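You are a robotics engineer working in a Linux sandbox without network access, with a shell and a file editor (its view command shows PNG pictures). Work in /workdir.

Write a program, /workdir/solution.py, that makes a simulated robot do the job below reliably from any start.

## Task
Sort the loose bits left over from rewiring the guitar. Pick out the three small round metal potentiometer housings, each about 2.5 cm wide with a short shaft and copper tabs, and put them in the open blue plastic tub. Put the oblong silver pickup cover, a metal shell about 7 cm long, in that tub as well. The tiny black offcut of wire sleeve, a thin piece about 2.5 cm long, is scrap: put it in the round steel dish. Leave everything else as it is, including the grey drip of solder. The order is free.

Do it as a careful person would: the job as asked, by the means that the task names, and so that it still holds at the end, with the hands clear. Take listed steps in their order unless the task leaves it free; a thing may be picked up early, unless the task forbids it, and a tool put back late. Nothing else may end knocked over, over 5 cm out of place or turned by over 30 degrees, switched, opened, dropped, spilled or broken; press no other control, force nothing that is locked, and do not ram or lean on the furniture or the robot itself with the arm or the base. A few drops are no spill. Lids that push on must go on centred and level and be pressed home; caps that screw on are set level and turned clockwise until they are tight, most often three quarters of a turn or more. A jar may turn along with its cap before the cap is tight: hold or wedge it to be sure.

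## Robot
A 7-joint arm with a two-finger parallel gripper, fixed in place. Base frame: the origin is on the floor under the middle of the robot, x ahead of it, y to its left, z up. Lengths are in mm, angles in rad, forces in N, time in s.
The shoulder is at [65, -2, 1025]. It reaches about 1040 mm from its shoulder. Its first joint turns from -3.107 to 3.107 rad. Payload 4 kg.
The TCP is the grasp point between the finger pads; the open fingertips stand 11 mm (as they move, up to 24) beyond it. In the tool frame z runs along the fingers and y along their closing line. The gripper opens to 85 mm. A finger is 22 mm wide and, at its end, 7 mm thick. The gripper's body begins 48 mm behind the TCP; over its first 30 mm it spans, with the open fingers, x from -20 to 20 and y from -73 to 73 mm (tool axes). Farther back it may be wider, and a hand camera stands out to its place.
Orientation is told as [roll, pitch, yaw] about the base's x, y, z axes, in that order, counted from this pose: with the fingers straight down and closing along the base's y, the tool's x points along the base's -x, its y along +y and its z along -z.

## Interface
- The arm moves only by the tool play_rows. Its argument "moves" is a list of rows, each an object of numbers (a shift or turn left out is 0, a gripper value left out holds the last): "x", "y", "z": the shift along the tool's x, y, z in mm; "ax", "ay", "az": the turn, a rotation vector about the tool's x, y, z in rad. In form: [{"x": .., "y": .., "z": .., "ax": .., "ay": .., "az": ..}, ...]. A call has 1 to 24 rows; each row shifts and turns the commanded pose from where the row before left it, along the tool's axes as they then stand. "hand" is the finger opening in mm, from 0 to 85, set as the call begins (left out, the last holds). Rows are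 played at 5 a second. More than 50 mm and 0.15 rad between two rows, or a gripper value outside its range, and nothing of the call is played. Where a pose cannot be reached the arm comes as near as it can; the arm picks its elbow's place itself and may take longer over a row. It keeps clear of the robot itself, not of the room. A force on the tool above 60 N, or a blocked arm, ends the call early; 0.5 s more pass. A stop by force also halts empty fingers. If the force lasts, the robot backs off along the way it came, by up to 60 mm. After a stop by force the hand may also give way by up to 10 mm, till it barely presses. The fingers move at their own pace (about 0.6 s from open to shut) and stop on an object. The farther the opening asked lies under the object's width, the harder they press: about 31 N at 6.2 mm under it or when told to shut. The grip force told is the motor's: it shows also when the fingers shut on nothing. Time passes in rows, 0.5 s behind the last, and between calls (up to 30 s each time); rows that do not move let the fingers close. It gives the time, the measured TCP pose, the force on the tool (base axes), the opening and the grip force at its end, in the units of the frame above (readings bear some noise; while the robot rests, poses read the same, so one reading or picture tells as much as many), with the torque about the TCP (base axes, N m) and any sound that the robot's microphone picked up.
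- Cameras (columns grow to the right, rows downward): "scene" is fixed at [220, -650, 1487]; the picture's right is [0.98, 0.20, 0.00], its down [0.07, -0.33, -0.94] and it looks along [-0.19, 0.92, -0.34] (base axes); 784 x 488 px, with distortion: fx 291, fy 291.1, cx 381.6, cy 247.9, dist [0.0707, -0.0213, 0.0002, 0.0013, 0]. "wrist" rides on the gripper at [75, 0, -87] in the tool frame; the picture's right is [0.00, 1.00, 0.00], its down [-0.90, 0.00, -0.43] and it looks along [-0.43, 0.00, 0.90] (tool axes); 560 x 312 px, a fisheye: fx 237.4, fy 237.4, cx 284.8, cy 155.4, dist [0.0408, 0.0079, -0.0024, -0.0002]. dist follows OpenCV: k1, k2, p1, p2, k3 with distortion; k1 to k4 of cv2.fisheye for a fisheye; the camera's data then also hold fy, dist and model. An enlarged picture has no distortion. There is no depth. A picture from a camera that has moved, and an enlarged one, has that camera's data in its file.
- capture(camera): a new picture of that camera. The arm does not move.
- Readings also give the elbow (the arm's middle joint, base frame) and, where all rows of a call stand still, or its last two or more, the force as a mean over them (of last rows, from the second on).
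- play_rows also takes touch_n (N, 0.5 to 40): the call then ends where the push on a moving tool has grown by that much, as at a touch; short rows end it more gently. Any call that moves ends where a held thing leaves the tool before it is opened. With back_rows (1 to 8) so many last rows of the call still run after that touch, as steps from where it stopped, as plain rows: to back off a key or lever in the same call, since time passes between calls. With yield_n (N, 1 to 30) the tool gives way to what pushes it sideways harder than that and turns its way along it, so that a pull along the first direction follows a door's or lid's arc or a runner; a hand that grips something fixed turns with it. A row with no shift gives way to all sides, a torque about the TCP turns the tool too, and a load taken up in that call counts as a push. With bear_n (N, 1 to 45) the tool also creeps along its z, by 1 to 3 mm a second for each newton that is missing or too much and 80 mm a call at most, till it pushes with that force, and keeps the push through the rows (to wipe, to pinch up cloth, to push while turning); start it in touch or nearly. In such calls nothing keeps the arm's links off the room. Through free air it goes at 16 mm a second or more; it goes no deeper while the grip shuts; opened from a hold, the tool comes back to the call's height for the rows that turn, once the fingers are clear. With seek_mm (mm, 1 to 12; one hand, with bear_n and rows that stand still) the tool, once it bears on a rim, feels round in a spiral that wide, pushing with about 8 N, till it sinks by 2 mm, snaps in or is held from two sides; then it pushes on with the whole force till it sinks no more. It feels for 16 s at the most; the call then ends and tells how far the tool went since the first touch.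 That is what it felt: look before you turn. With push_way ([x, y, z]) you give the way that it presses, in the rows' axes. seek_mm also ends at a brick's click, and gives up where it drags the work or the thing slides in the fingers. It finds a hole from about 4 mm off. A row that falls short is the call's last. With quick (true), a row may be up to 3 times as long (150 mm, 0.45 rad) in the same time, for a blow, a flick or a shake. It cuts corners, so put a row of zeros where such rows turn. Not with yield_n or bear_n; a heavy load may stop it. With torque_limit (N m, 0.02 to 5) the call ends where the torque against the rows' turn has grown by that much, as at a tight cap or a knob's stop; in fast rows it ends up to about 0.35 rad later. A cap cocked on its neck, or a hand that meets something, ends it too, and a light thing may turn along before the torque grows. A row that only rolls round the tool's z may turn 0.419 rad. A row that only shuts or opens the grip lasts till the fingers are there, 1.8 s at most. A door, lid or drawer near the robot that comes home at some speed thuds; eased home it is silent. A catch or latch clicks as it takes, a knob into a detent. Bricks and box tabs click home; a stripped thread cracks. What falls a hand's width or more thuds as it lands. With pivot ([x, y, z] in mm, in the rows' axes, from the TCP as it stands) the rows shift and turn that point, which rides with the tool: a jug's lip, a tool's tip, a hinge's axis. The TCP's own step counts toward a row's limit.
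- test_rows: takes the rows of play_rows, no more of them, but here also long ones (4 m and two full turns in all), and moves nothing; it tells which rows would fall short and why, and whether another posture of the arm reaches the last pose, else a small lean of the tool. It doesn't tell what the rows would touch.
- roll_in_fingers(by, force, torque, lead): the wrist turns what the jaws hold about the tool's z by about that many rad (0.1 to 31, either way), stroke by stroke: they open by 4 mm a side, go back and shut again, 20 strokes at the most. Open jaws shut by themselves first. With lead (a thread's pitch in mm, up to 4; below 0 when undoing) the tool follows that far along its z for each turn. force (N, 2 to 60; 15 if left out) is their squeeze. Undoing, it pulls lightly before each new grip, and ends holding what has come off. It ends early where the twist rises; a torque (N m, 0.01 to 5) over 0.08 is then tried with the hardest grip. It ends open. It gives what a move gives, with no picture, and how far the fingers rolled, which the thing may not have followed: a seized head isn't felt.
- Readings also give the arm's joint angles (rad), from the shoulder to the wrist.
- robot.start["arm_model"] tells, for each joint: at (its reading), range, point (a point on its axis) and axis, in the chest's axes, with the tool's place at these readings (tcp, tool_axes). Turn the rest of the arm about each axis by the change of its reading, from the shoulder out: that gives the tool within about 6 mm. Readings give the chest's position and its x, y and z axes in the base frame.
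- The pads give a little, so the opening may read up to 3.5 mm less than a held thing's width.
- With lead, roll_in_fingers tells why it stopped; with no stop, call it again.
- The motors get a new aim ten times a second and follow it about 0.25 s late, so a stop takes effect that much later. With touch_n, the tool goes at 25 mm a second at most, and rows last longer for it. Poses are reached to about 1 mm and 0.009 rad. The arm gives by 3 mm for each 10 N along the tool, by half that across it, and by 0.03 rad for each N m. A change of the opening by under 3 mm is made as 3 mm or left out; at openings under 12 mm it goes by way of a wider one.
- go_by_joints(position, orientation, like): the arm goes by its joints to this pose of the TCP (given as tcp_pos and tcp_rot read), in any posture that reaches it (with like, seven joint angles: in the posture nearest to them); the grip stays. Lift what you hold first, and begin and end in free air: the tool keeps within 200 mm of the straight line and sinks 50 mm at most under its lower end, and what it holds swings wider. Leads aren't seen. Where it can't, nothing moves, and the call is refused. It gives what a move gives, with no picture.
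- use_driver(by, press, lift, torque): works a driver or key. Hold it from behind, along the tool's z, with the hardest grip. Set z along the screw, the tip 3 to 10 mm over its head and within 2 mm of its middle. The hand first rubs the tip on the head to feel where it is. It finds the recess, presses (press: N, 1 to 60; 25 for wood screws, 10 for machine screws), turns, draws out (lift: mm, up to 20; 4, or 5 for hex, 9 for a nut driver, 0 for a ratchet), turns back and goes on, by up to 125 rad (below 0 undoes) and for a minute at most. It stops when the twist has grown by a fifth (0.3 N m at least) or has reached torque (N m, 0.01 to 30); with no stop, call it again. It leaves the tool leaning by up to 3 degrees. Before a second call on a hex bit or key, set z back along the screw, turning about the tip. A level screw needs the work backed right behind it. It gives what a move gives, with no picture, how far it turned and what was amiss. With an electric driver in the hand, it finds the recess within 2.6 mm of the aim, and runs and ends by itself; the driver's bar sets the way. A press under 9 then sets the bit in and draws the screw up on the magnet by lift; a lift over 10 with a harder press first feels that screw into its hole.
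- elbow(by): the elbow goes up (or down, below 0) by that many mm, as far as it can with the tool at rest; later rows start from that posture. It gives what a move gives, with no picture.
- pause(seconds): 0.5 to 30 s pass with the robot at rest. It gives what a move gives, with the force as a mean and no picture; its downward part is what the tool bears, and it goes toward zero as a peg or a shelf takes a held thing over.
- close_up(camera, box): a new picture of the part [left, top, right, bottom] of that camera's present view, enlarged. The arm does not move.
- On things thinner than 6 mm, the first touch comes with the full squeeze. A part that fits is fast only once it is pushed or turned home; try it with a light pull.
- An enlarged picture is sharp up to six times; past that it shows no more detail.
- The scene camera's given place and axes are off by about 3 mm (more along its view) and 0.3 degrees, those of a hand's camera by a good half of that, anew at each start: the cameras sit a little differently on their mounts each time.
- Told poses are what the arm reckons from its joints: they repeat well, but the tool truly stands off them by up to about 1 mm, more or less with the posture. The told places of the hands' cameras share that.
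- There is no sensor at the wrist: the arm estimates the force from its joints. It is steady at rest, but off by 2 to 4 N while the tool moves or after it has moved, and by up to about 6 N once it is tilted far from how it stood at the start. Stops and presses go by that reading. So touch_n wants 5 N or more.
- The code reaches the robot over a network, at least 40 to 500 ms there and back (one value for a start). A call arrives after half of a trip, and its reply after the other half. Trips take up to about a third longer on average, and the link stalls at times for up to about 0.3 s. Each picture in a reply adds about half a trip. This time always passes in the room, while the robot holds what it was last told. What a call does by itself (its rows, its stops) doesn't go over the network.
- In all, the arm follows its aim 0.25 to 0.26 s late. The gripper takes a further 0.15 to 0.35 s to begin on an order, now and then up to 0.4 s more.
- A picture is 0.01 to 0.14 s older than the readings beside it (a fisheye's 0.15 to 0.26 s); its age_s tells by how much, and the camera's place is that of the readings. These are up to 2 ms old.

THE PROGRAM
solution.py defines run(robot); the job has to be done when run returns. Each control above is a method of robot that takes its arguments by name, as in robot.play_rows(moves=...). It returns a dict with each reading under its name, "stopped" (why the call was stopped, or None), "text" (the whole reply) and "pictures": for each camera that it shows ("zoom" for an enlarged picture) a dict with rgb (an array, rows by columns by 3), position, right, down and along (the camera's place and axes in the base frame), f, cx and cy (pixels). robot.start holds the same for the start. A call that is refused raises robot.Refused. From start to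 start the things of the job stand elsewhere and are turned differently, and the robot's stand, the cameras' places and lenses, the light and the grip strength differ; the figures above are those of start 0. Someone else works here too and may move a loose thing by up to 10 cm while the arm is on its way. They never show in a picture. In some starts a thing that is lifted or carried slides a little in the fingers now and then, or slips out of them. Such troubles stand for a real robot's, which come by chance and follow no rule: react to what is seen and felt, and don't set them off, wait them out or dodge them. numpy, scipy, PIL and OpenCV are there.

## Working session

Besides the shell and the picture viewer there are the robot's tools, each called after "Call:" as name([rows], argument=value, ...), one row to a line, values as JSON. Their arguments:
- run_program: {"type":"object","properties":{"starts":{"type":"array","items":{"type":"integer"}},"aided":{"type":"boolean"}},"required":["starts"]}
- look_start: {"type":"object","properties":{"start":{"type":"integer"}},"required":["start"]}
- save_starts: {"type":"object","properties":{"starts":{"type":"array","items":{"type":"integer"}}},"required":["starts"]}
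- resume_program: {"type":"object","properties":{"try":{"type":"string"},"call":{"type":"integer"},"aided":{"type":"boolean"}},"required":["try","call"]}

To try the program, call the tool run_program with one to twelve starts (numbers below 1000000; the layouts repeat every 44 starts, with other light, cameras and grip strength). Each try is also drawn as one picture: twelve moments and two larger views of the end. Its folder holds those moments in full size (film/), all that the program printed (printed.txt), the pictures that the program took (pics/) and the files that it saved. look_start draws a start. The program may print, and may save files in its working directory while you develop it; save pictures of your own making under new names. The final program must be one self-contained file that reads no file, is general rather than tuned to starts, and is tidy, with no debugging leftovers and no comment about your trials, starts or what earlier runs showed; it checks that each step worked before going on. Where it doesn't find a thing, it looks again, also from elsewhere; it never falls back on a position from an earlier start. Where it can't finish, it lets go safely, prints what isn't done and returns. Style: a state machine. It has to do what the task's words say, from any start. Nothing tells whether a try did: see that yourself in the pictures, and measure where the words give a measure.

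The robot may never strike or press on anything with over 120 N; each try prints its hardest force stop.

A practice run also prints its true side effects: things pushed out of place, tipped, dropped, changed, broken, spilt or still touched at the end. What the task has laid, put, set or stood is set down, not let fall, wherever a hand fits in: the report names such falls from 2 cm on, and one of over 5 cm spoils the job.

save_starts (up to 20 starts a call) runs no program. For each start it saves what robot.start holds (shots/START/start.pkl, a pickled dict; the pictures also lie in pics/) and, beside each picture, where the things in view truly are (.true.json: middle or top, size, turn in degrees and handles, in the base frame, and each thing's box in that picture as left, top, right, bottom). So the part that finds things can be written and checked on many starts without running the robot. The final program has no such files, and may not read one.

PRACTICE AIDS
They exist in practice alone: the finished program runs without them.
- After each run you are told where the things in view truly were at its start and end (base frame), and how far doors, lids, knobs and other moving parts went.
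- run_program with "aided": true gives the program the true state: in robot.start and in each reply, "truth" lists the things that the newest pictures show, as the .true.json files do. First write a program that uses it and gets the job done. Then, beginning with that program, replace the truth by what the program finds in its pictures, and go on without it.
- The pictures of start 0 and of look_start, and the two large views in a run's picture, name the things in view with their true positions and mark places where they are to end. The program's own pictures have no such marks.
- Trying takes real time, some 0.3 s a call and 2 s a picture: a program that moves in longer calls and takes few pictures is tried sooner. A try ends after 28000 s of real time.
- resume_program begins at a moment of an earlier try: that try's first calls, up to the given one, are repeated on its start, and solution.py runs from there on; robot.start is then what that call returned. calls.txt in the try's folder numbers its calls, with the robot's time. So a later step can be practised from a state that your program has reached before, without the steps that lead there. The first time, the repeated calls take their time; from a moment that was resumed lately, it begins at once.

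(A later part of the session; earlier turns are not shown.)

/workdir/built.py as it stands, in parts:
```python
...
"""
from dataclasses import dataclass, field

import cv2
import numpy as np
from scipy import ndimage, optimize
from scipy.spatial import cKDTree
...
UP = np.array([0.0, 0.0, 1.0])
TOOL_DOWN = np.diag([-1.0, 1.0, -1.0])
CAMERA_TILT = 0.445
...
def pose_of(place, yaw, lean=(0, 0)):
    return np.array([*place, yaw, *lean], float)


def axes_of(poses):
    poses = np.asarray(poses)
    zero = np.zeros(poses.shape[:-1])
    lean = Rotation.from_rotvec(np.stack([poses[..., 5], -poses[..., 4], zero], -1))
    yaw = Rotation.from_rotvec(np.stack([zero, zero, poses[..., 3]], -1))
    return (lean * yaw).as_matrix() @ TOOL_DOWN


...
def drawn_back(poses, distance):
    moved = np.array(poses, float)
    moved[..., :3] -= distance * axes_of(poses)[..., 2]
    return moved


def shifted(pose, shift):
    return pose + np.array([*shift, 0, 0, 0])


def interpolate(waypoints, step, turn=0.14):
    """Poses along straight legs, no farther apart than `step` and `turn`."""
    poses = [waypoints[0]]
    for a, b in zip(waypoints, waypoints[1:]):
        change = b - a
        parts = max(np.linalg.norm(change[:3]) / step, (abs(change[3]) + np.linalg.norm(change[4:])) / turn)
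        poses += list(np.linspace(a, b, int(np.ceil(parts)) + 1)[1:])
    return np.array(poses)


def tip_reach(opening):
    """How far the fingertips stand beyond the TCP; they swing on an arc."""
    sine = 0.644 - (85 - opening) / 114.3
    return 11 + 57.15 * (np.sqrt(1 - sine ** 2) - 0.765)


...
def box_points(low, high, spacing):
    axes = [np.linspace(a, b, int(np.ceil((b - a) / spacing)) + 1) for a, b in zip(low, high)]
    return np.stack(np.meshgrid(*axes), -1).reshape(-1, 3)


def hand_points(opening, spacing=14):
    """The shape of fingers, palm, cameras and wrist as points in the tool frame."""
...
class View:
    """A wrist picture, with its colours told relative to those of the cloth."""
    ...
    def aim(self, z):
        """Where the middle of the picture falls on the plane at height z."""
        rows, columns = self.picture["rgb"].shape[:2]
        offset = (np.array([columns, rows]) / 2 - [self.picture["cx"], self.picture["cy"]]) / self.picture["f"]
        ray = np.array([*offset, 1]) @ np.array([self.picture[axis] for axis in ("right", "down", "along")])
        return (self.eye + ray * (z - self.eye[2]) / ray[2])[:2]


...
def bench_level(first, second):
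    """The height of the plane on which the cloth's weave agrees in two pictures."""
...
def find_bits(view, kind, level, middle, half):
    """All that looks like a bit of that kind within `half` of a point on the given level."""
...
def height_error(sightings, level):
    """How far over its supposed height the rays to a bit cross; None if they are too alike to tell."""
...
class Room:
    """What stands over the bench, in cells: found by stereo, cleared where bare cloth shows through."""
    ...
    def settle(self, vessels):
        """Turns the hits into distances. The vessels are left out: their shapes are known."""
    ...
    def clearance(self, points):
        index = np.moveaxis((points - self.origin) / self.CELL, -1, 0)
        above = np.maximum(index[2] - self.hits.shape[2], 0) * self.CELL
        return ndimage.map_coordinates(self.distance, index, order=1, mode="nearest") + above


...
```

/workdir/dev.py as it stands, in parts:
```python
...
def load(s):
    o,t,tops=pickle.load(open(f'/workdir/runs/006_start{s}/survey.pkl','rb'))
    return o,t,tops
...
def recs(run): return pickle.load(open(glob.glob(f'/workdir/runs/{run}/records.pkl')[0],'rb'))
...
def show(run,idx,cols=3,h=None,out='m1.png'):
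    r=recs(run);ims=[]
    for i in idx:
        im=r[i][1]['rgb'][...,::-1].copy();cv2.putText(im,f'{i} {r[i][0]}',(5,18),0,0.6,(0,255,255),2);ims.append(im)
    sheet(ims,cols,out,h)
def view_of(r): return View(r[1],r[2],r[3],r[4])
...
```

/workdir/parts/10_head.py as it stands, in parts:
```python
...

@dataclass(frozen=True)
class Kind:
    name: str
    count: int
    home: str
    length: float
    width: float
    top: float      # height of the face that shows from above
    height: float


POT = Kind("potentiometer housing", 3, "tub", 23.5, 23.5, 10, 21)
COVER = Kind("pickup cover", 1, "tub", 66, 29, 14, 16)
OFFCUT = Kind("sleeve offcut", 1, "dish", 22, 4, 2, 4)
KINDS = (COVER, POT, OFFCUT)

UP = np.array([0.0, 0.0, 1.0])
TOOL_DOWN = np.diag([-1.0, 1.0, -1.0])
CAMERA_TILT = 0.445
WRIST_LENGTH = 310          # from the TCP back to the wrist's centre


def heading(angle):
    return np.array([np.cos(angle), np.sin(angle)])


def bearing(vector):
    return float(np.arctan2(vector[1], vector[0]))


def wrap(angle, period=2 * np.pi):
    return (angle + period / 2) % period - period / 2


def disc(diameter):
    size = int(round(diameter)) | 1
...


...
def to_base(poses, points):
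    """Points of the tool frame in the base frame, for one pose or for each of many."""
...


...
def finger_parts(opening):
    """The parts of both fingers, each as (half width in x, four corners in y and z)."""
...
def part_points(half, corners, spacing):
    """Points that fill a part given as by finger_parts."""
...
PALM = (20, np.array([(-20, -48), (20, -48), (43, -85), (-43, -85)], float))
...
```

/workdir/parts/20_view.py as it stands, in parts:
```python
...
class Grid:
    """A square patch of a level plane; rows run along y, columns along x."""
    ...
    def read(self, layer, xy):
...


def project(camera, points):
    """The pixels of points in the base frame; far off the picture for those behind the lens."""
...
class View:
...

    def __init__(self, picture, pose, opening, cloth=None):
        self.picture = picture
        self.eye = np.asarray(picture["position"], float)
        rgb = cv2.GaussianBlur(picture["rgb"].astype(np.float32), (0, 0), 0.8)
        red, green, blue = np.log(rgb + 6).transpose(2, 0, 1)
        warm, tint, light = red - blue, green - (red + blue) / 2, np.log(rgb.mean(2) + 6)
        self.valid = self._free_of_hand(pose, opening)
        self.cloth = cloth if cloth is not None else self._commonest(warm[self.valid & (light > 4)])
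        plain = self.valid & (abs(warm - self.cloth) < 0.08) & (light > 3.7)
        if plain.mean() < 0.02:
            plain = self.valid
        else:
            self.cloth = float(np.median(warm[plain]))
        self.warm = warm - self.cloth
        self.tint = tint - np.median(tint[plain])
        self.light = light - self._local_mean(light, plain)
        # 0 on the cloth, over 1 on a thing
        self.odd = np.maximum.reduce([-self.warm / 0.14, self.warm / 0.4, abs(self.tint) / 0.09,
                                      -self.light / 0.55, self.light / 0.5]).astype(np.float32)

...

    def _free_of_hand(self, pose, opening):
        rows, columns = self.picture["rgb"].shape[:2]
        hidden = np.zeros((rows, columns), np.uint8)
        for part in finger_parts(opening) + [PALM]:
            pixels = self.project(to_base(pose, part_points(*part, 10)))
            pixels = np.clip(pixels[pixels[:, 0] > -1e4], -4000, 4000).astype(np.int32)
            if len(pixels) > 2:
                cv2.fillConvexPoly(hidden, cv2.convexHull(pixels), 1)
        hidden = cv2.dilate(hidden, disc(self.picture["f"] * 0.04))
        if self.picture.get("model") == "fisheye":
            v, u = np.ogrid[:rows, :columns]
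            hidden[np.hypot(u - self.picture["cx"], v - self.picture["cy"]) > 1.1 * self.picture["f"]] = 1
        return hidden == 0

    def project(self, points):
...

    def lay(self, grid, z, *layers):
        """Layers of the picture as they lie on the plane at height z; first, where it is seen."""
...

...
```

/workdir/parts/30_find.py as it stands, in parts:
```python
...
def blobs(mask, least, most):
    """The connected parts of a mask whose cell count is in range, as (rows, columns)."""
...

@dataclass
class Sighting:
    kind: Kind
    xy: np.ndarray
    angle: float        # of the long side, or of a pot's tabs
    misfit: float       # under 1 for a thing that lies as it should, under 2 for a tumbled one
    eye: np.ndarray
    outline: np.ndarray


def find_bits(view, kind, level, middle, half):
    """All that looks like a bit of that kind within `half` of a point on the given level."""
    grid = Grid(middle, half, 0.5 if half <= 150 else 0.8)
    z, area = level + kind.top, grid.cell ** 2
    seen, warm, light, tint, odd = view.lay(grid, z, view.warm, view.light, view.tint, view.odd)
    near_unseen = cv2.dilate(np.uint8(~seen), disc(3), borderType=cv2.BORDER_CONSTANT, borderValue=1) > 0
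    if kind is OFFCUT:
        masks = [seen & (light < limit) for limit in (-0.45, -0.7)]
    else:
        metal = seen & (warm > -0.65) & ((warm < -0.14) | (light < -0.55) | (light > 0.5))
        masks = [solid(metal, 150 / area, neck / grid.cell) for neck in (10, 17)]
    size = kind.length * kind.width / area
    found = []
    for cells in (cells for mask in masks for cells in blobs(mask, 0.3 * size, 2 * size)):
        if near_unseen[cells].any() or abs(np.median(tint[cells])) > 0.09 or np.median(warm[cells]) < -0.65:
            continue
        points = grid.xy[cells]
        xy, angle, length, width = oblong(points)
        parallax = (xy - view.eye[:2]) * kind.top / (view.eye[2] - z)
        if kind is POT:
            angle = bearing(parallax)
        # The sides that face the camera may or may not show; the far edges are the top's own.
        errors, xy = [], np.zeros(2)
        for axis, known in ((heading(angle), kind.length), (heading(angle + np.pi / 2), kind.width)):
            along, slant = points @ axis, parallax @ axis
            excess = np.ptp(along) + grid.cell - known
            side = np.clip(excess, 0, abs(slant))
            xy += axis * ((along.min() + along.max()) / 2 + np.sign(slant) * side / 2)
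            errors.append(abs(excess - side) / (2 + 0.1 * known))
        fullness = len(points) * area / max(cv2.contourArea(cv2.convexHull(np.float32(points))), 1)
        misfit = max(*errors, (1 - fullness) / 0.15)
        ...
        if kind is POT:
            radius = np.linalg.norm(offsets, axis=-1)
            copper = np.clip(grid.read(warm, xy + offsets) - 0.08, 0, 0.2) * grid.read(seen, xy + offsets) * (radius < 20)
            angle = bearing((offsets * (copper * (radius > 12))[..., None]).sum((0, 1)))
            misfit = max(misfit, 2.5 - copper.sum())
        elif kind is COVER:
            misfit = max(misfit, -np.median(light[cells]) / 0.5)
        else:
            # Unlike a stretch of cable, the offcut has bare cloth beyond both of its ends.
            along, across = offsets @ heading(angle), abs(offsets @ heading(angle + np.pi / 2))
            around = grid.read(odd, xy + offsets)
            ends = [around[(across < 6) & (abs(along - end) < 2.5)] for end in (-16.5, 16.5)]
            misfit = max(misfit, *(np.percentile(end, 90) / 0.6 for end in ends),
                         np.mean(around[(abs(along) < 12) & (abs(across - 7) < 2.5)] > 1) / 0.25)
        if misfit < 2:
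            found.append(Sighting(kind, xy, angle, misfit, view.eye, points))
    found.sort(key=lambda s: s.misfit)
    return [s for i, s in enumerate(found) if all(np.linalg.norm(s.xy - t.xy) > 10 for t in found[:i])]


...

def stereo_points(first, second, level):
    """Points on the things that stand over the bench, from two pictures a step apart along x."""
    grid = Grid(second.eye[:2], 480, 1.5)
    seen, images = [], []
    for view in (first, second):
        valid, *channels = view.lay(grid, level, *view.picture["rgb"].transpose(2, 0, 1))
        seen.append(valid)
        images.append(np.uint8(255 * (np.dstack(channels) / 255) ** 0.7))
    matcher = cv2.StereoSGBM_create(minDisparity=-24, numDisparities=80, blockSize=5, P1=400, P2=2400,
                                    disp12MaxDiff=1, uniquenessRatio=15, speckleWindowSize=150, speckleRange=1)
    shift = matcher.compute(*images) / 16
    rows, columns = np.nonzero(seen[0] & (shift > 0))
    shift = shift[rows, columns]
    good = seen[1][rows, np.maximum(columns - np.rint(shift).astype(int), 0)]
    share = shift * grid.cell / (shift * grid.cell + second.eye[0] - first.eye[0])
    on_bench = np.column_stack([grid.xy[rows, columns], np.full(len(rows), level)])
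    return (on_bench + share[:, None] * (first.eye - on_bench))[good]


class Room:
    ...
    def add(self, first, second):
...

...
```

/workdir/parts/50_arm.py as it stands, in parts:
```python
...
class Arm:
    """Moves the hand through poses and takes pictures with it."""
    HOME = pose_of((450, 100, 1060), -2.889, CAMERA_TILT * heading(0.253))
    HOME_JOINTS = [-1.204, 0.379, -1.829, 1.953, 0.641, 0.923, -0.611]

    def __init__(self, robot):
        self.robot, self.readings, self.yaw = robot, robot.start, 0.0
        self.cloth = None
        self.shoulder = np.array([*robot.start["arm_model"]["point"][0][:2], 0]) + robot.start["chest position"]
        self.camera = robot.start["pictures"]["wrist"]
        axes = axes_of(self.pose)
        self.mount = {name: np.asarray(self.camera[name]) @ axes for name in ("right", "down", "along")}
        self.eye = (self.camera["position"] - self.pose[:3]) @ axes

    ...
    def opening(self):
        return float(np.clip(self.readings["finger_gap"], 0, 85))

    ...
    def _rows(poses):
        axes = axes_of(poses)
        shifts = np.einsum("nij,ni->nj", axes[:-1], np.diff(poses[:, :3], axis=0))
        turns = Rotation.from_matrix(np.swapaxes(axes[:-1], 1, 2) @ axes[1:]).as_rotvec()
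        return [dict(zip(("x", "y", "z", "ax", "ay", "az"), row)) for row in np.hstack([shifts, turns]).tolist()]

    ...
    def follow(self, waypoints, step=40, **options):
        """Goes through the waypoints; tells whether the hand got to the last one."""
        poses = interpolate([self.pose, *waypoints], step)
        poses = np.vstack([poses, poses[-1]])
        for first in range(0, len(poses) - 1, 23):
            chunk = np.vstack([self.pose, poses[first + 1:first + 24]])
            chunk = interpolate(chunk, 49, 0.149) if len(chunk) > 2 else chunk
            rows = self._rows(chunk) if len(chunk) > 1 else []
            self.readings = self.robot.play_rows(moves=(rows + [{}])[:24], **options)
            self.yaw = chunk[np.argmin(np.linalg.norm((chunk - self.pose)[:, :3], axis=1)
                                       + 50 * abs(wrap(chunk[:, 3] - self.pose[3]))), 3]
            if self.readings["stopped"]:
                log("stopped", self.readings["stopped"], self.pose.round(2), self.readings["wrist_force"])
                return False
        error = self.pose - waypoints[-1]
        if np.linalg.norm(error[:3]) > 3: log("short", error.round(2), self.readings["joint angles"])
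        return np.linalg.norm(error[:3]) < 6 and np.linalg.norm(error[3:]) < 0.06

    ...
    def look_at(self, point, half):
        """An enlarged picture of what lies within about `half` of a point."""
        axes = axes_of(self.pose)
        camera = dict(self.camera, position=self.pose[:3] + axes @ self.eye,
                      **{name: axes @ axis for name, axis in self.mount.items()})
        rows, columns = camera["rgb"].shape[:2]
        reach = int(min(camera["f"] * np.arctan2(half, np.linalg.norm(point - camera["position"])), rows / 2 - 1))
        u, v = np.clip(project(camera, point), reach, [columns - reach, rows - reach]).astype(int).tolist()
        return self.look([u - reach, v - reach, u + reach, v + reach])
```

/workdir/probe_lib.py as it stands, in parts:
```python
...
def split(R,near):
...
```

View /workdir/m1.png

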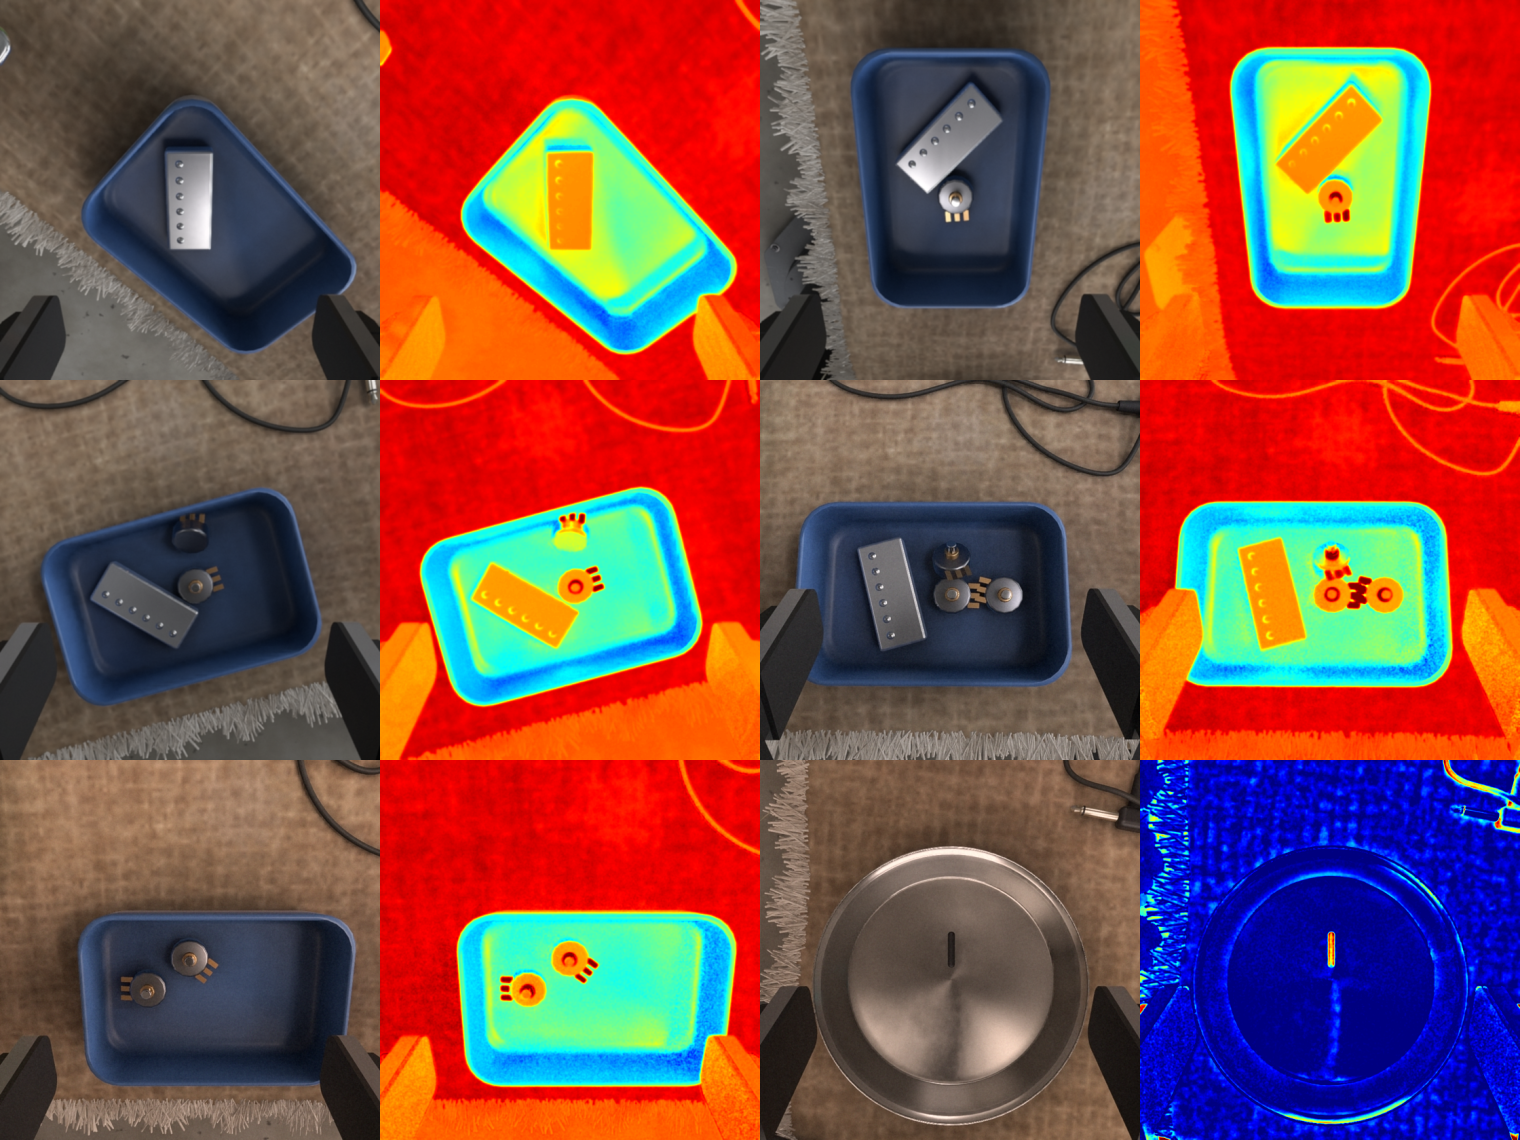

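```bash
cd /workdir && cp -r parts parts_v1 && python3 - <<'E'
def sub(p,a,b,count=1):
    s=open(p).read();assert a in s,(p,a);open(p,'w').write(s.replace(a,b,count))
def between(p,a,b,new):
    s=open(p).read();i=s.index(a);j=s.index(b,i) if b else len(s);open(p,'w').write(s[:i]+new+s[j:])
p='parts/10_head.py'
between(p,'@dataclass(frozen=True)','UP = ','''@dataclass(frozen=True)
class Kind:
    name: str
    count: int
    home: str
    length: float
    width: float
    top: float      # height of the face that shows from above
    area: float     # as seen from above


POT = Kind("potentiometer housing", 3, "tub", 23.5, 23.5, 10, 480)
COVER = Kind("pickup cover", 1, "tub", 66, 29, 14, 1900)
OFFCUT = Kind("sleeve offcut", 1, "dish", 22, 4, 2, 85)
KINDS = (COVER, POT, OFFCUT)

''')
sub(p,"WRIST_LENGTH = 310          # from the TCP back to the wrist's centre\n","")
p='parts/20_view.py'
sub(p,"def __init__(self, picture, pose, opening, cloth=None):","def __init__(self, picture, pose, opening, cloth=None, load=None):")
sub(p,"self.valid = self._free_of_hand(pose, opening)","self.valid = self._free_of_hand(pose, opening, load)")
sub(p,"def _free_of_hand(self, pose, opening):","def _free_of_hand(self, pose, opening, load):")
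sub(p,"""        for part in finger_parts(opening) + [PALM]:
            pixels = self.project(to_base(pose, part_points(*part, 10)))
""","""        parts = [part_points(*part, 10) for part in finger_parts(opening) + [PALM]]
        for points in parts + ([load.points] if load else []):
            pixels = self.project(to_base(pose, points))
""")
p='parts/30_find.py'
between(p,'@dataclass\nclass Vessel','def stereo_points','''@dataclass
class Vessel:
    """An open container with a rim in the form of a rounded box."""
    name: str
    length: float
    width: float
    corner: float
    height: float
    taper: float        # how far the foot stands in from the rim
    floor: float
    xy: np.ndarray = None
    angle: float = 0.0
    contents: np.ndarray = field(default_factory=lambda: np.zeros((0, 2)))  # a point a square mm, in its own axes

    def outline(self, angle):
        """Points all round the rim, from its middle, and their outward normals."""
        core = np.array([self.length, self.width]) / 2 - self.corner
        bends = heading(np.linspace(0, 2 * np.pi, int(self.corner * 0.8), endpoint=False) + 0.01).T
        pairs = [(np.sign(normal) * core, normal) for normal in bends]
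        for normal in np.vstack([np.eye(2), -np.eye(2)]):
            run = normal[::-1] * core
            pairs += [(normal * core + share * run, normal)
                      for share in np.linspace(-1, 1, int(np.linalg.norm(run) / 4))]
        cores, normals = (np.array(column) @ level_axes(angle) for column in zip(*pairs))
        return cores + self.corner * normals, normals

    def beyond_rim(self, xy):
        """Level distance of points from the rim's outline: negative inside."""
        local = (xy - self.xy) @ level_axes(self.angle).T
        over = abs(local) - (np.array([self.length, self.width]) / 2 - self.corner)
        return np.linalg.norm(np.maximum(over, 0), axis=-1) + np.minimum(over.max(-1), 0) - self.corner

    def wall_distance(self, points, level):
        rise = points[..., 2] - level
        inset = self.taper * np.clip(1 - rise / self.height, 0, 1) + 2
        sideways = abs(self.beyond_rim(points[..., :2]) + inset) - 2
        return np.where(rise > self.height, np.hypot(np.maximum(sideways, 0), rise - self.height), sideways)


class RimFit:
    """Lays a vessel's silhouette on the edge of its colour in one picture."""

    def __init__(self, view, vessel, level, middle, half):
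        self.vessel, self.eye, self.middle, self.half = vessel, view.eye[:2], middle, half
        self.grid = Grid(middle, half + vessel.length, 1)
        seen, warm, tint, odd = view.lay(self.grid, level + vessel.height, view.warm, view.tint, view.odd)
        if vessel.name == "tub":
            coloured = (warm < -0.5) & (tint < 0.12)
        else:
            coloured = (odd > 0.8) & (warm > -0.6) & (abs(tint) < 0.09)
        self.votes = np.where(coloured, 1, -1).astype(np.int8) * seen
        self.shrink = 1 - vessel.height / (view.eye[2] - level)

    def matches(self, places, angle, depths):
        """For each place and each point of the outline: 1 with the colour inside it only, NaN if unseen."""
        points, normals = self.vessel.outline(angle)
        rim = places[..., None, :] + points
        foot = self.eye + (rim - self.vessel.taper * normals - self.eye) * self.shrink
        edge = np.where(((foot - rim) * normals).sum(-1, keepdims=True) > 0, foot, rim)
        inside, outside = (np.array([self.grid.read(self.votes, edge + side * depth * normals) for depth in depths])
                           for side in (-1, 1))
        return np.where((inside * outside).all(0), (inside - outside).mean(0) / 2, np.nan)

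    def _best(self, middle, half, step, angles, depths):
        places = Grid(middle, half, step).xy.reshape(-1, 2)
        if self.vessel.length == self.vessel.width:
            angles = [0.0]
        scores = np.array([np.nan_to_num(self.matches(places, angle, depths) - 0.4).mean(1) for angle in angles])
        turn, place = np.unravel_index(np.argmax(scores), scores.shape)
        return places[place], angles[turn]

    def search(self):
        """The best fit as (score, xy, angle); None unless enough of the rim shows to fix it both ways."""
        xy, angle = self._best(self.middle, self.half, 8, np.arange(18) * np.pi / 18, (9,))
        xy, angle = self._best(xy, 12, 2, angle + np.linspace(-0.15, 0.15, 7), (3, 7))
        xy, angle = self._best(xy, 3, 1, angle + np.linspace(-0.04, 0.04, 5), (1, 2, 4))
        match = self.matches(xy, angle, (3, 6))
        normals = self.vessel.outline(angle)[1][match > 0.9]
        if np.linalg.eigvalsh(normals.T @ normals)[0] < 0.13 * len(match) or np.nanmean(match) < 0.7:
            return None
        return np.nansum(match - 0.4) / len(match), xy, angle

    def holds(self):
        """Whether what shows of the rim agrees with where the vessel is thought to stand."""
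        match = self.matches(self.vessel.xy, self.vessel.angle, (8,))
        return np.nansum(match - 0.5) >= 0


def find_contents(view, vessel, level):
    """What lies in a vessel: anything not blue in the tub, anything thin and dark in the dish."""
    grid = Grid(vessel.xy, vessel.length / 2 + 10, 1)
    seen, warm, light = view.lay(grid, level + vessel.floor + 8, view.warm, view.light)
    if vessel.name == "tub":
        foreign = warm > -0.5
    else:
        foreign = cv2.morphologyEx(light, cv2.MORPH_BLACKHAT, disc(11)) > 0.4
    foreign &= seen & (vessel.beyond_rim(grid.xy) < -vessel.taper - 4)
    points = [grid.xy[cells] for cells in blobs(foreign, 15, foreign.size)]
    return (np.vstack([np.zeros((0, 2)), *points]) - vessel.xy) @ level_axes(vessel.angle).T


''')
between(p,"            # Unlike a stretch of cable","        if misfit < 2:\n            found",'''            # Unlike a stretch of cable, the offcut has a gap beyond each end and cloth along its sides.
            patch = Grid((0, 0), 18, 1).xy
            around = grid.read(odd, xy + patch @ level_axes(angle))
            profile = around[16:21].max(0)
            sides = around[[9, 10, 11, 12, 24, 25, 26, 27], 6:31]
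            misfit = max(misfit, profile[:7].min() / 0.6, profile[-7:].min() / 0.6, np.mean(sides > 1) / 0.3)
''')
sub('parts/10_head.py','def bearing(','''def level_axes(angle):
    return np.array([heading(angle), heading(angle + np.pi / 2)])


def bearing(''')
E
cat > t8.py <<'E'
from dev import *
import time
np.set_printoptions(suppress=True,linewidth=200,precision=2)
for run,dish in (('008_start44',(400,250)),('008_start45',(350,250)),('008_start47',(350,350))):
    r=recs(run);print(run)
    for ves,true in ((Vessel("tub", 150, 100, 20, 45, 3, 4),np.add(dish,(-20,270))),(Vessel("dish", 150, 150, 75, 42, 18, 14),np.array(dish))):
        ves.xy=true*1.0;ves.angle=np.pi/2
        line=[]
        for i,x in enumerate(r):
            if x[0] not in('carry','set_down') and i>17: continue
            if np.linalg.norm(x[2][:2]-true)>(150 if i>17 else 450): continue
            v=view_of(x);t=time.time()
            F=RimFit(v,ves,760,true+(30,-40),130) if i>17 else RimFit(v,ves,760,v.eye[:2],300)
            f=F.search();t=time.time()-t
            m=F.matches(ves.xy,ves.angle,(8,))
            line.append(f"{i}{x[0][0]}:"+(f"{f[0]:.2f}{(f[1]-true).round().astype(int)}{wrap(f[2]-np.pi/2,np.pi)*(ves.name=='tub'):.2f}" if f else '-')+(f"(h{np.nanmean(m):.1f}/{np.isfinite(m).mean():.1f})" if i>17 else '')+(f" A{len(find_contents(v,ves,760))}" if x[0]=='set_down' and 'model' not in x[1] else ''))
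        print(' ',ves.name,round(t,2),'  '.join(line))
E
python3 t8.py 2>&1 | grep -v Warn
```

```text
008_start44
  tub 0.12 0s:-  1s:-  2s:-  9s:-  10s:-  11s:-  12s:0.46[ 0 -2]0.04  13s:0.39[ 1 -2]0.00  14s:-  15s:0.60[0 0]0.00  16s:0.60[1 0]0.00  17s:0.60[ 1 -1]0.00  21c:-(h1.0/0.5)  22c:0.38[0 2]0.02(h0.9/0.8)  23s:-(h1.0/0.5)  24s:0.45[1 0]0.00(h1.0/0.8) A1762  28c:-(h0.9/0.6)  29c:0.36[-1  0]0.00(h1.0/0.6)  30c:0.45[-1  0]0.00(h1.0/0.8)  31c:-(h0.9/0.6)  32c:0.37[-1  1]0.02(h1.0/0.6)  33c:0.49[-1  1]0.00(h1.0/0.8)  34s:0.23[-2  0]0.00(h1.0/0.5)  35s:0.58[-1  3]0.02(h1.0/1.0) A2313  39c:-(h0.9/0.5)  40c:0.40[-1  0]0.00(h1.0/0.7)  41c:0.47[0 0]0.02(h1.0/0.9)  42c:-(h0.9/0.5)  43c:0.55[-1  1]0.02(h1.0/0.9)  44s:-(h1.0/0.4)  45s:0.45[0 2]0.00(h1.0/0.8) A2778  49c:0.28[1 1]0.02(h1.0/0.5)  50c:0.36[0 0]-0.01(h0.9/0.7)  51s:-(h1.0/0.5)  52s:0.48[1 1]0.00(h1.0/0.8) A3031
  dish 0.04 0s:0.50[0 0]-0.00  1s:0.45[0 0]-0.00  2s:0.46[ 0 -1]-0.00  3s:-  4s:-  5s:-  6s:-  7s:-  8s:-  9s:-  10s:-  11s:-  12s:0.37[0 1]-0.00  13s:0.21[2 1]-0.00  14s:0.25[2 1]-0.00  15s:0.29[0 5]-0.00  16s:0.20[1 5]-0.00  17s:0.25[1 3]-0.00  56c:0.31[0 0]-0.00(h1.0/0.5)  57c:0.30[0 0]-0.00(h1.0/0.5)  58c:0.44[0 0]-0.00(h1.0/0.7)  59c:0.30[0 0]-0.00(h1.0/0.5)  60c:0.31[-1  0]-0.00(h1.0/0.5)  61c:0.45[0 0]-0.00(h1.0/0.7)
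008_start45
  tub 0.15 0s:-  1s:0.21[ 100 -616]-0.22  2s:-  9s:-  12s:0.40[-2  2]0.00  13s:0.28[-2  2]0.02  14s:-  15s:0.60[-1  1]0.00  16s:0.53[0 1]0.00  17s:0.53[-1  0]0.01  21c:0.33[0 2]0.00(h0.9/0.6)  22c:0.34[-1  3]-0.02(h0.8/0.8)  23s:0.27[1 2]0.05(h1.0/0.3)  24s:0.56[0 3]0.00(h1.0/0.9) A1907  28c:-(h0.9/0.5)  29c:0.37[-1  0]0.00(h1.0/0.6)  30c:0.48[-2  1]0.00(h1.0/0.8)  31c:-(h0.9/0.6)  32c:0.38[-1  0]0.00(h1.0/0.6)  33c:0.48[-1  1]0.00(h1.0/0.8)  34s:0.25[-2  0]0.00(h1.0/0.5)  35s:0.60[-1  1]0.00(h1.0/1.0) A2424  39c:0.31[2 2]0.00(h1.0/0.5)  40c:0.39[1 3]0.02(h0.9/0.7)  41s:0.29[1 3]0.00(h1.0/0.5)  42s:0.51[1 2]0.00(h1.0/0.8) A2347
  dish 0.1 0s:0.38[0 1]-0.00  1s:0.38[1 3]-0.00  2s:0.36[0 2]-0.00  3s:-  4s:-  5s:-  6s:-  9s:-  10s:-  11s:-  12s:0.24[1 3]-0.00  13s:-  14s:-  15s:0.22[-1  6]-0.00  16s:0.28[-1  5]-0.00  17s:0.31[0 4]-0.00
008_start47
  tub 0.12 12s:-  13s:-  14s:-  15s:0.60[3 2]0.00  16s:0.60[2 2]0.00  17s:0.40[2 2]0.00  21c:0.42[0 2]-0.01(h1.0/0.7)  22s:-(h1.0/0.4)  23s:0.49[1 2]0.00(h1.0/0.8) A0  31c:0.25[-1  2]-0.03(h1.0/0.4)  32c:0.32[1 3]0.00(h0.9/0.6)  33s:-(h1.0/0.3)  34s:0.47[2 3]0.00(h1.0/0.8) A521  38c:0.36[4 1]-0.00(h1.0/0.5)  39c:0.41[4 2]0.00(h0.9/0.8)  40s:0.27[3 1]-0.00(h1.0/0.4)  41s:0.55[4 1]0.00(h1.0/0.9) A955
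  dish 0.03 0s:0.51[2 2]-0.00  1s:0.39[4 4]-0.00  2s:-  3s:-  4s:-  5s:-  9s:-  10s:-  11s:-  12s:-  13s:-  14s:-  15s:0.53[2 4]-0.00  16s:0.55[2 4]-0.00  17s:0.51[2 2]-0.00  45c:0.28[1 3]-0.00(h0.9/0.5)  46c:0.45[0 3]-0.00(h1.0/0.8)  47s:0.23[1 3]-0.00(h0.9/0.5)  48s:0.49[1 1]-0.00(h0.9/0.7) A86
```

```bash
cd /workdir && cat > ed.py <<'E'
def sub(p,a,b,count=1):
    p=f'/workdir/parts/{p}.py';s=open(p).read();assert a in s,(p,a);open(p,'w').write(s.replace(a,b,count))
def between(p,a,b,new):
    p=f'/workdir/parts/{p}.py';s=open(p).read();i=s.index(a);j=s.index(b,i) if b else len(s);open(p,'w').write(s[:i]+new+s[j:])
E
python3 - <<'E'
from ed import *
sub('10_head','10, 480)','10, 450)');sub('10_head','14, 1900)','14, 1800)')
sub('30_find','< 0.13 * len(match)','< 0.09 * len(match)')
sub('30_find',"    contents: np.ndarray = field(default_factory=lambda: np.zeros((0, 2)))  # a point a square mm, in its own axes\n",'''    contents: list = field(default_factory=list)    # patches of points, one a square mm, in its own axes

    def tally(self):
        """How many of each kind that belongs here the contents come to."""
        counts = {kind: 0 for kind in KINDS if kind.home == self.name}
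        least = min(kind.area for kind in counts)
        for patch in self.contents:
            area = max(len(patch), least) + least / 2
            for kind in counts:
                number, area = divmod(area, kind.area)
                counts[kind] += int(number)
        return counts
''')
between('30_find','def find_contents','def stereo_points','''def find_contents(view, vessel, level):
    """What lies in a vessel: anything not blue in the tub, anything thin and dark in the dish."""
    grid = Grid(vessel.xy, vessel.length / 2 + 10, 1)
    seen, warm, light = view.lay(grid, level + vessel.floor + 8, view.warm, view.light)
    if vessel.name == "tub":
        foreign, least = warm > -0.5, 60
    else:
        foreign, least = cv2.morphologyEx(light, cv2.MORPH_BLACKHAT, disc(11)) > 0.4, 40
    foreign &= seen & (vessel.beyond_rim(grid.xy) < -vessel.taper - 4)
    foreign = cv2.morphologyEx(np.uint8(foreign), cv2.MORPH_CLOSE, disc(5))
    return [(grid.xy[cells] - vessel.xy) @ level_axes(vessel.angle).T for cells in blobs(foreign, least, foreign.size)]


''')
E
cat > parts/40_arm.py <<'E'
# ---------------------------------------------------------------- the arm

class Arm:
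    """Moves the hand through poses and takes pictures with it.

    A lead hangs from the ceiling between the robot and the tub, so the arm works with its
    elbow swung out to the right and bows round it.
    """
    UPPER_ARM, FOREARM, HAND = 421, 314, 310
    SWIVEL = 1.3                # of the elbow about the line from shoulder to wrist, from upright
    HOME = pose_of((450, 100, 1060), -2.889, CAMERA_TILT * heading(0.253))
    HOME_JOINTS = [-1.204, 0.379, -1.829, 1.953, 0.641, 0.923, -0.611]

    def __init__(self, robot):
        self.robot, self.readings, self.yaw = robot, robot.start, 0.0
        self.load = self.cloth = None
        self.shoulder = np.array([*robot.start["arm_model"]["point"][0][:2], 0]) + robot.start["chest position"]
        self.camera = robot.start["pictures"]["wrist"]
        axes = axes_of(self.pose)
        self.mount = {name: np.asarray(self.camera[name]) @ axes for name in ("right", "down", "along")}
        self.eye = (self.camera["position"] - self.pose[:3]) @ axes

    @property
    def pose(self):
        axes = Rotation.from_euler("xyz", self.readings["tcp_rot"]).as_matrix() @ TOOL_DOWN
        lean = np.arccos(np.clip(-axes[2, 2], -1, 1)) * heading(bearing(axes[:2, 2]))
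        upright = axes_of(pose_of((0, 0, 0), 0, lean)).T @ axes
        yaw = self.yaw + wrap(-bearing(upright[:2, 0]) - self.yaw)
        return pose_of(self.readings["tcp_pos"], yaw, lean)

    @property
    def opening(self):
        return float(np.clip(self.readings["finger_gap"], 0, 85))

    @property
    def lost_load(self):
        return self.load is not None and self.opening < 1.5

    def azimuth(self, xy):
        return bearing(np.asarray(xy) - self.shoulder[:2])

    def posture(self, poses):
        """Where elbow and wrist are at these poses, and how far the wrist is bent and rolled."""
        axes = axes_of(poses)
        wrist = poses[..., :3] - self.HAND * axes[..., 2]
        stretch = np.linalg.norm(wrist - self.shoulder, axis=-1, keepdims=True)
        along = (wrist - self.shoulder) / stretch
        right = np.cross(along, UP)
        right /= np.linalg.norm(right, axis=-1, keepdims=True)
        foot = (stretch ** 2 + self.UPPER_ARM ** 2 - self.FOREARM ** 2) / (2 * stretch)
        bow = np.sqrt(np.maximum(self.UPPER_ARM ** 2 - foot ** 2, 0))
        elbow = (self.shoulder + foot * along
                 + bow * (np.cos(self.SWIVEL) * np.cross(right, along) + np.sin(self.SWIVEL) * right))
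        forearm = wrist - elbow
        x, y, z = np.einsum("...i,...ij->j...", forearm, axes)
        wound = np.pi + poses[..., 3] - np.arctan2(forearm[..., 1], forearm[..., 0])
        return elbow, wrist, np.arctan2(np.hypot(x, y), z), wound + wrap(np.arctan2(y, x) - wound)

    @staticmethod
    def _rows(poses):
        axes = axes_of(poses)
        shifts = np.einsum("nij,ni->nj", axes[:-1], np.diff(poses[:, :3], axis=0))
        turns = Rotation.from_matrix(np.swapaxes(axes[:-1], 1, 2) @ axes[1:]).as_rotvec()
        return [dict(zip(("x", "y", "z", "ax", "ay", "az"), row)) for row in np.hstack([shifts, turns]).tolist()]

    def follow(self, waypoints, step=40, **options):
        """Goes through the waypoints; tells whether the hand got to the last one."""
        poses = interpolate([self.pose, *waypoints], step)[1:]
        for first in range(0, len(poses), 20):
            chunk = poses[first:first + 20]
            rows = self._rows(interpolate([self.pose, *chunk], 49, 0.149))
            self.readings = self.robot.play_rows(moves=rows + [{}], **options)
            self.yaw = chunk[:, 3].mean()
            error = self.pose - chunk[-1]
            if self.readings["stopped"] or np.linalg.norm(error[:3]) > 5 or np.linalg.norm(error[3:]) > 0.05:
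                if "touch_n" not in options or self.lost_load: log("STOP", str(self.readings["stopped"])[:60], self.pose.round(2), error.round(2), self.readings["wrist_force"], self.readings["joint angles"])  # DBG
                return False
        return True

    def travel(self, waypoints, **options):
        """Follows a long way in legs: the elbow drifts as the hand moves, and is swung back between them."""
        poses = interpolate([self.pose, *waypoints], 30, 0.1)
        steps = np.diff(poses, axis=0)
        drift = np.cumsum(np.linalg.norm(steps[:, :3], axis=1) / 1200 + abs(steps[:, 3]) / 6
                          + 1.2 * np.linalg.norm(steps[:, 4:], axis=1))
        for leg in np.split(poses[1:], np.flatnonzero(np.diff(drift // 0.35)) + 1):
            self.swing_elbow()
            if self.lost_load or not self.follow(leg, 45, **options):
                return False
            TRACK.append((self.pose, self.readings["joint angles"], self.readings["elbow"], self.posture(self.pose)))  # DBG
        self.swing_elbow()
        return not self.lost_load

    def swing_elbow(self):
        for _ in range(3):
            off = self.posture(self.pose)[0] - self.readings["elbow"]
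            if abs(off[2]) < 25:
                return
            self.readings = self.robot.elbow(by=float(off[2]))
            log("elbow", round(off[2]), round((self.posture(self.pose)[0] - self.readings["elbow"])[2]))  # DBG

    def touch_down(self, pose, lead_in):
        """Sinks through a pose till something is felt; tells how far over the pose that was, or None."""
        if self.follow([shifted(pose, lead_in * UP)], 20, touch_n=10):
            if self.follow([shifted(pose, -9 * UP)], 1.5, touch_n=6):
                return None
        log("touch", (self.pose - pose).round(2), self.readings["wrist_force"], str(self.readings["stopped"])[:50])  # DBG
        return self.pose[2] - pose[2]

    def set_fingers(self, opening):
        self.readings = self.robot.play_rows(moves=[{}] * 5, hand=float(opening))

    def go_home(self):
        """Takes the working posture. A hand that starts beyond the lead is drawn in before it swings across."""
        azimuth = self.azimuth(self.pose[:2])
        if azimuth > 0.7 and self.pose[2] > self.HOME[2] - 60:
            self.follow([pose_of((*(self.shoulder[:2] + 190 * heading(a)), 1100), min(self.yaw, a - 0.8))
                         for a in np.linspace(azimuth, 0.3, 4)])
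        angles = Rotation.from_matrix(axes_of(self.HOME) @ TOOL_DOWN).as_euler("xyz")
        self.readings = self.robot.go_by_joints(
            position=self.HOME[:3].tolist(), orientation=angles.tolist(), like=self.HOME_JOINTS)
        self.yaw = self.HOME[3]
        return not self.readings["stopped"]

    def camera_down(self, xy, facing):
        """The pose over xy, clear of all on the bench, in which the camera looks straight down."""
        return pose_of((*xy, self.HOME[2]), facing - np.pi, CAMERA_TILT * heading(facing))

    def look(self, box=None):
        if box is None:
            picture = self.robot.capture(camera="wrist")["pictures"]["wrist"]
        else:
            picture = self.robot.close_up(camera="wrist", box=box)["pictures"]["zoom"]
        view = View(picture, self.pose, self.opening, self.cloth, self.load)
        record(picture, self.pose, self.opening, self.cloth)  # DBG
        if self.cloth is None:
            self.cloth = view.cloth
        return view

    def look_at(self, point, half):
        """An enlarged picture of what lies within about `half` of a point."""
        axes = axes_of(self.pose)
        camera = dict(self.camera, position=self.pose[:3] + axes @ self.eye,
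                      **{name: axes @ axis for name, axis in self.mount.items()})
        rows, columns = camera["rgb"].shape[:2]
        reach = int(min(camera["f"] * np.arctan2(half, np.linalg.norm(point - camera["position"])), rows / 2 - 1))
        u, v = np.clip(project(camera, point), reach, [columns - reach, rows - reach]).astype(int).tolist()
        return self.look([u - reach, v - reach, u + reach, v + reach])


E
rm parts/50_arm.py parts/40_plan.py
cat > parts/50_plan.py <<'E'
# ---------------------------------------------------------------- planning

APPROACH = 65               # length of the straight way in to a grasp
RIM_MARGIN = 13             # by which a load clears a vessel's rim
BARRED = 1000               # the cost of what can't be done


def lack(have, want):
    """0 where there is as much as wanted, 1 where there is none, and more below that."""
    return np.maximum(1 - have / want, 0) ** 2


def cheapest_first(options):
    return [option for cost, option in sorted(options, key=lambda pair: pair[0]) if cost < BARRED]


@dataclass
class Grasp:
    bit: Sighting
    pose: np.ndarray    # with the open fingertips on the bench
    pitch: float
    width: float
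    opening: float


class Load:
    """A bit in the fingers, as points in the tool frame."""

    def __init__(self, grasp, pose, floor):
        bit, self.kind, self.pitch, self.taken_at = grasp.bit, grasp.bit.kind, grasp.pitch, pose
        self.release_opening = max(grasp.width + 7, 14)
        if self.kind is POT:
            turns = np.arange(16) * np.pi / 8
            outline = heading(turns).T * (12 + 6 * (np.cos(turns) > 0.8))[:, None]
        else:
            half = np.array([self.kind.length, self.kind.width, 0]) / 2
            outline = box_points(-half, half, 8)[:, :2]
        outline = bit.xy + outline @ level_axes(bit.angle)
        points = np.vstack([np.column_stack([outline, np.full(len(outline), floor + z)]) for z in (0, self.kind.top)])
        self.points = (points - pose[:3]) @ axes_of(pose)


class Planner:
    """Chooses viewpoints, grasps, set-downs and paths that are within reach and keep arm and hand clear."""

    def __init__(self, arm, room, vessels):
        self.arm, self.room, self.vessels, self.level = arm, room, vessels, room.level
        self.lead = (arm.shoulder[:2] + vessels["tub"].xy) / 2

    def strain(self, poses):
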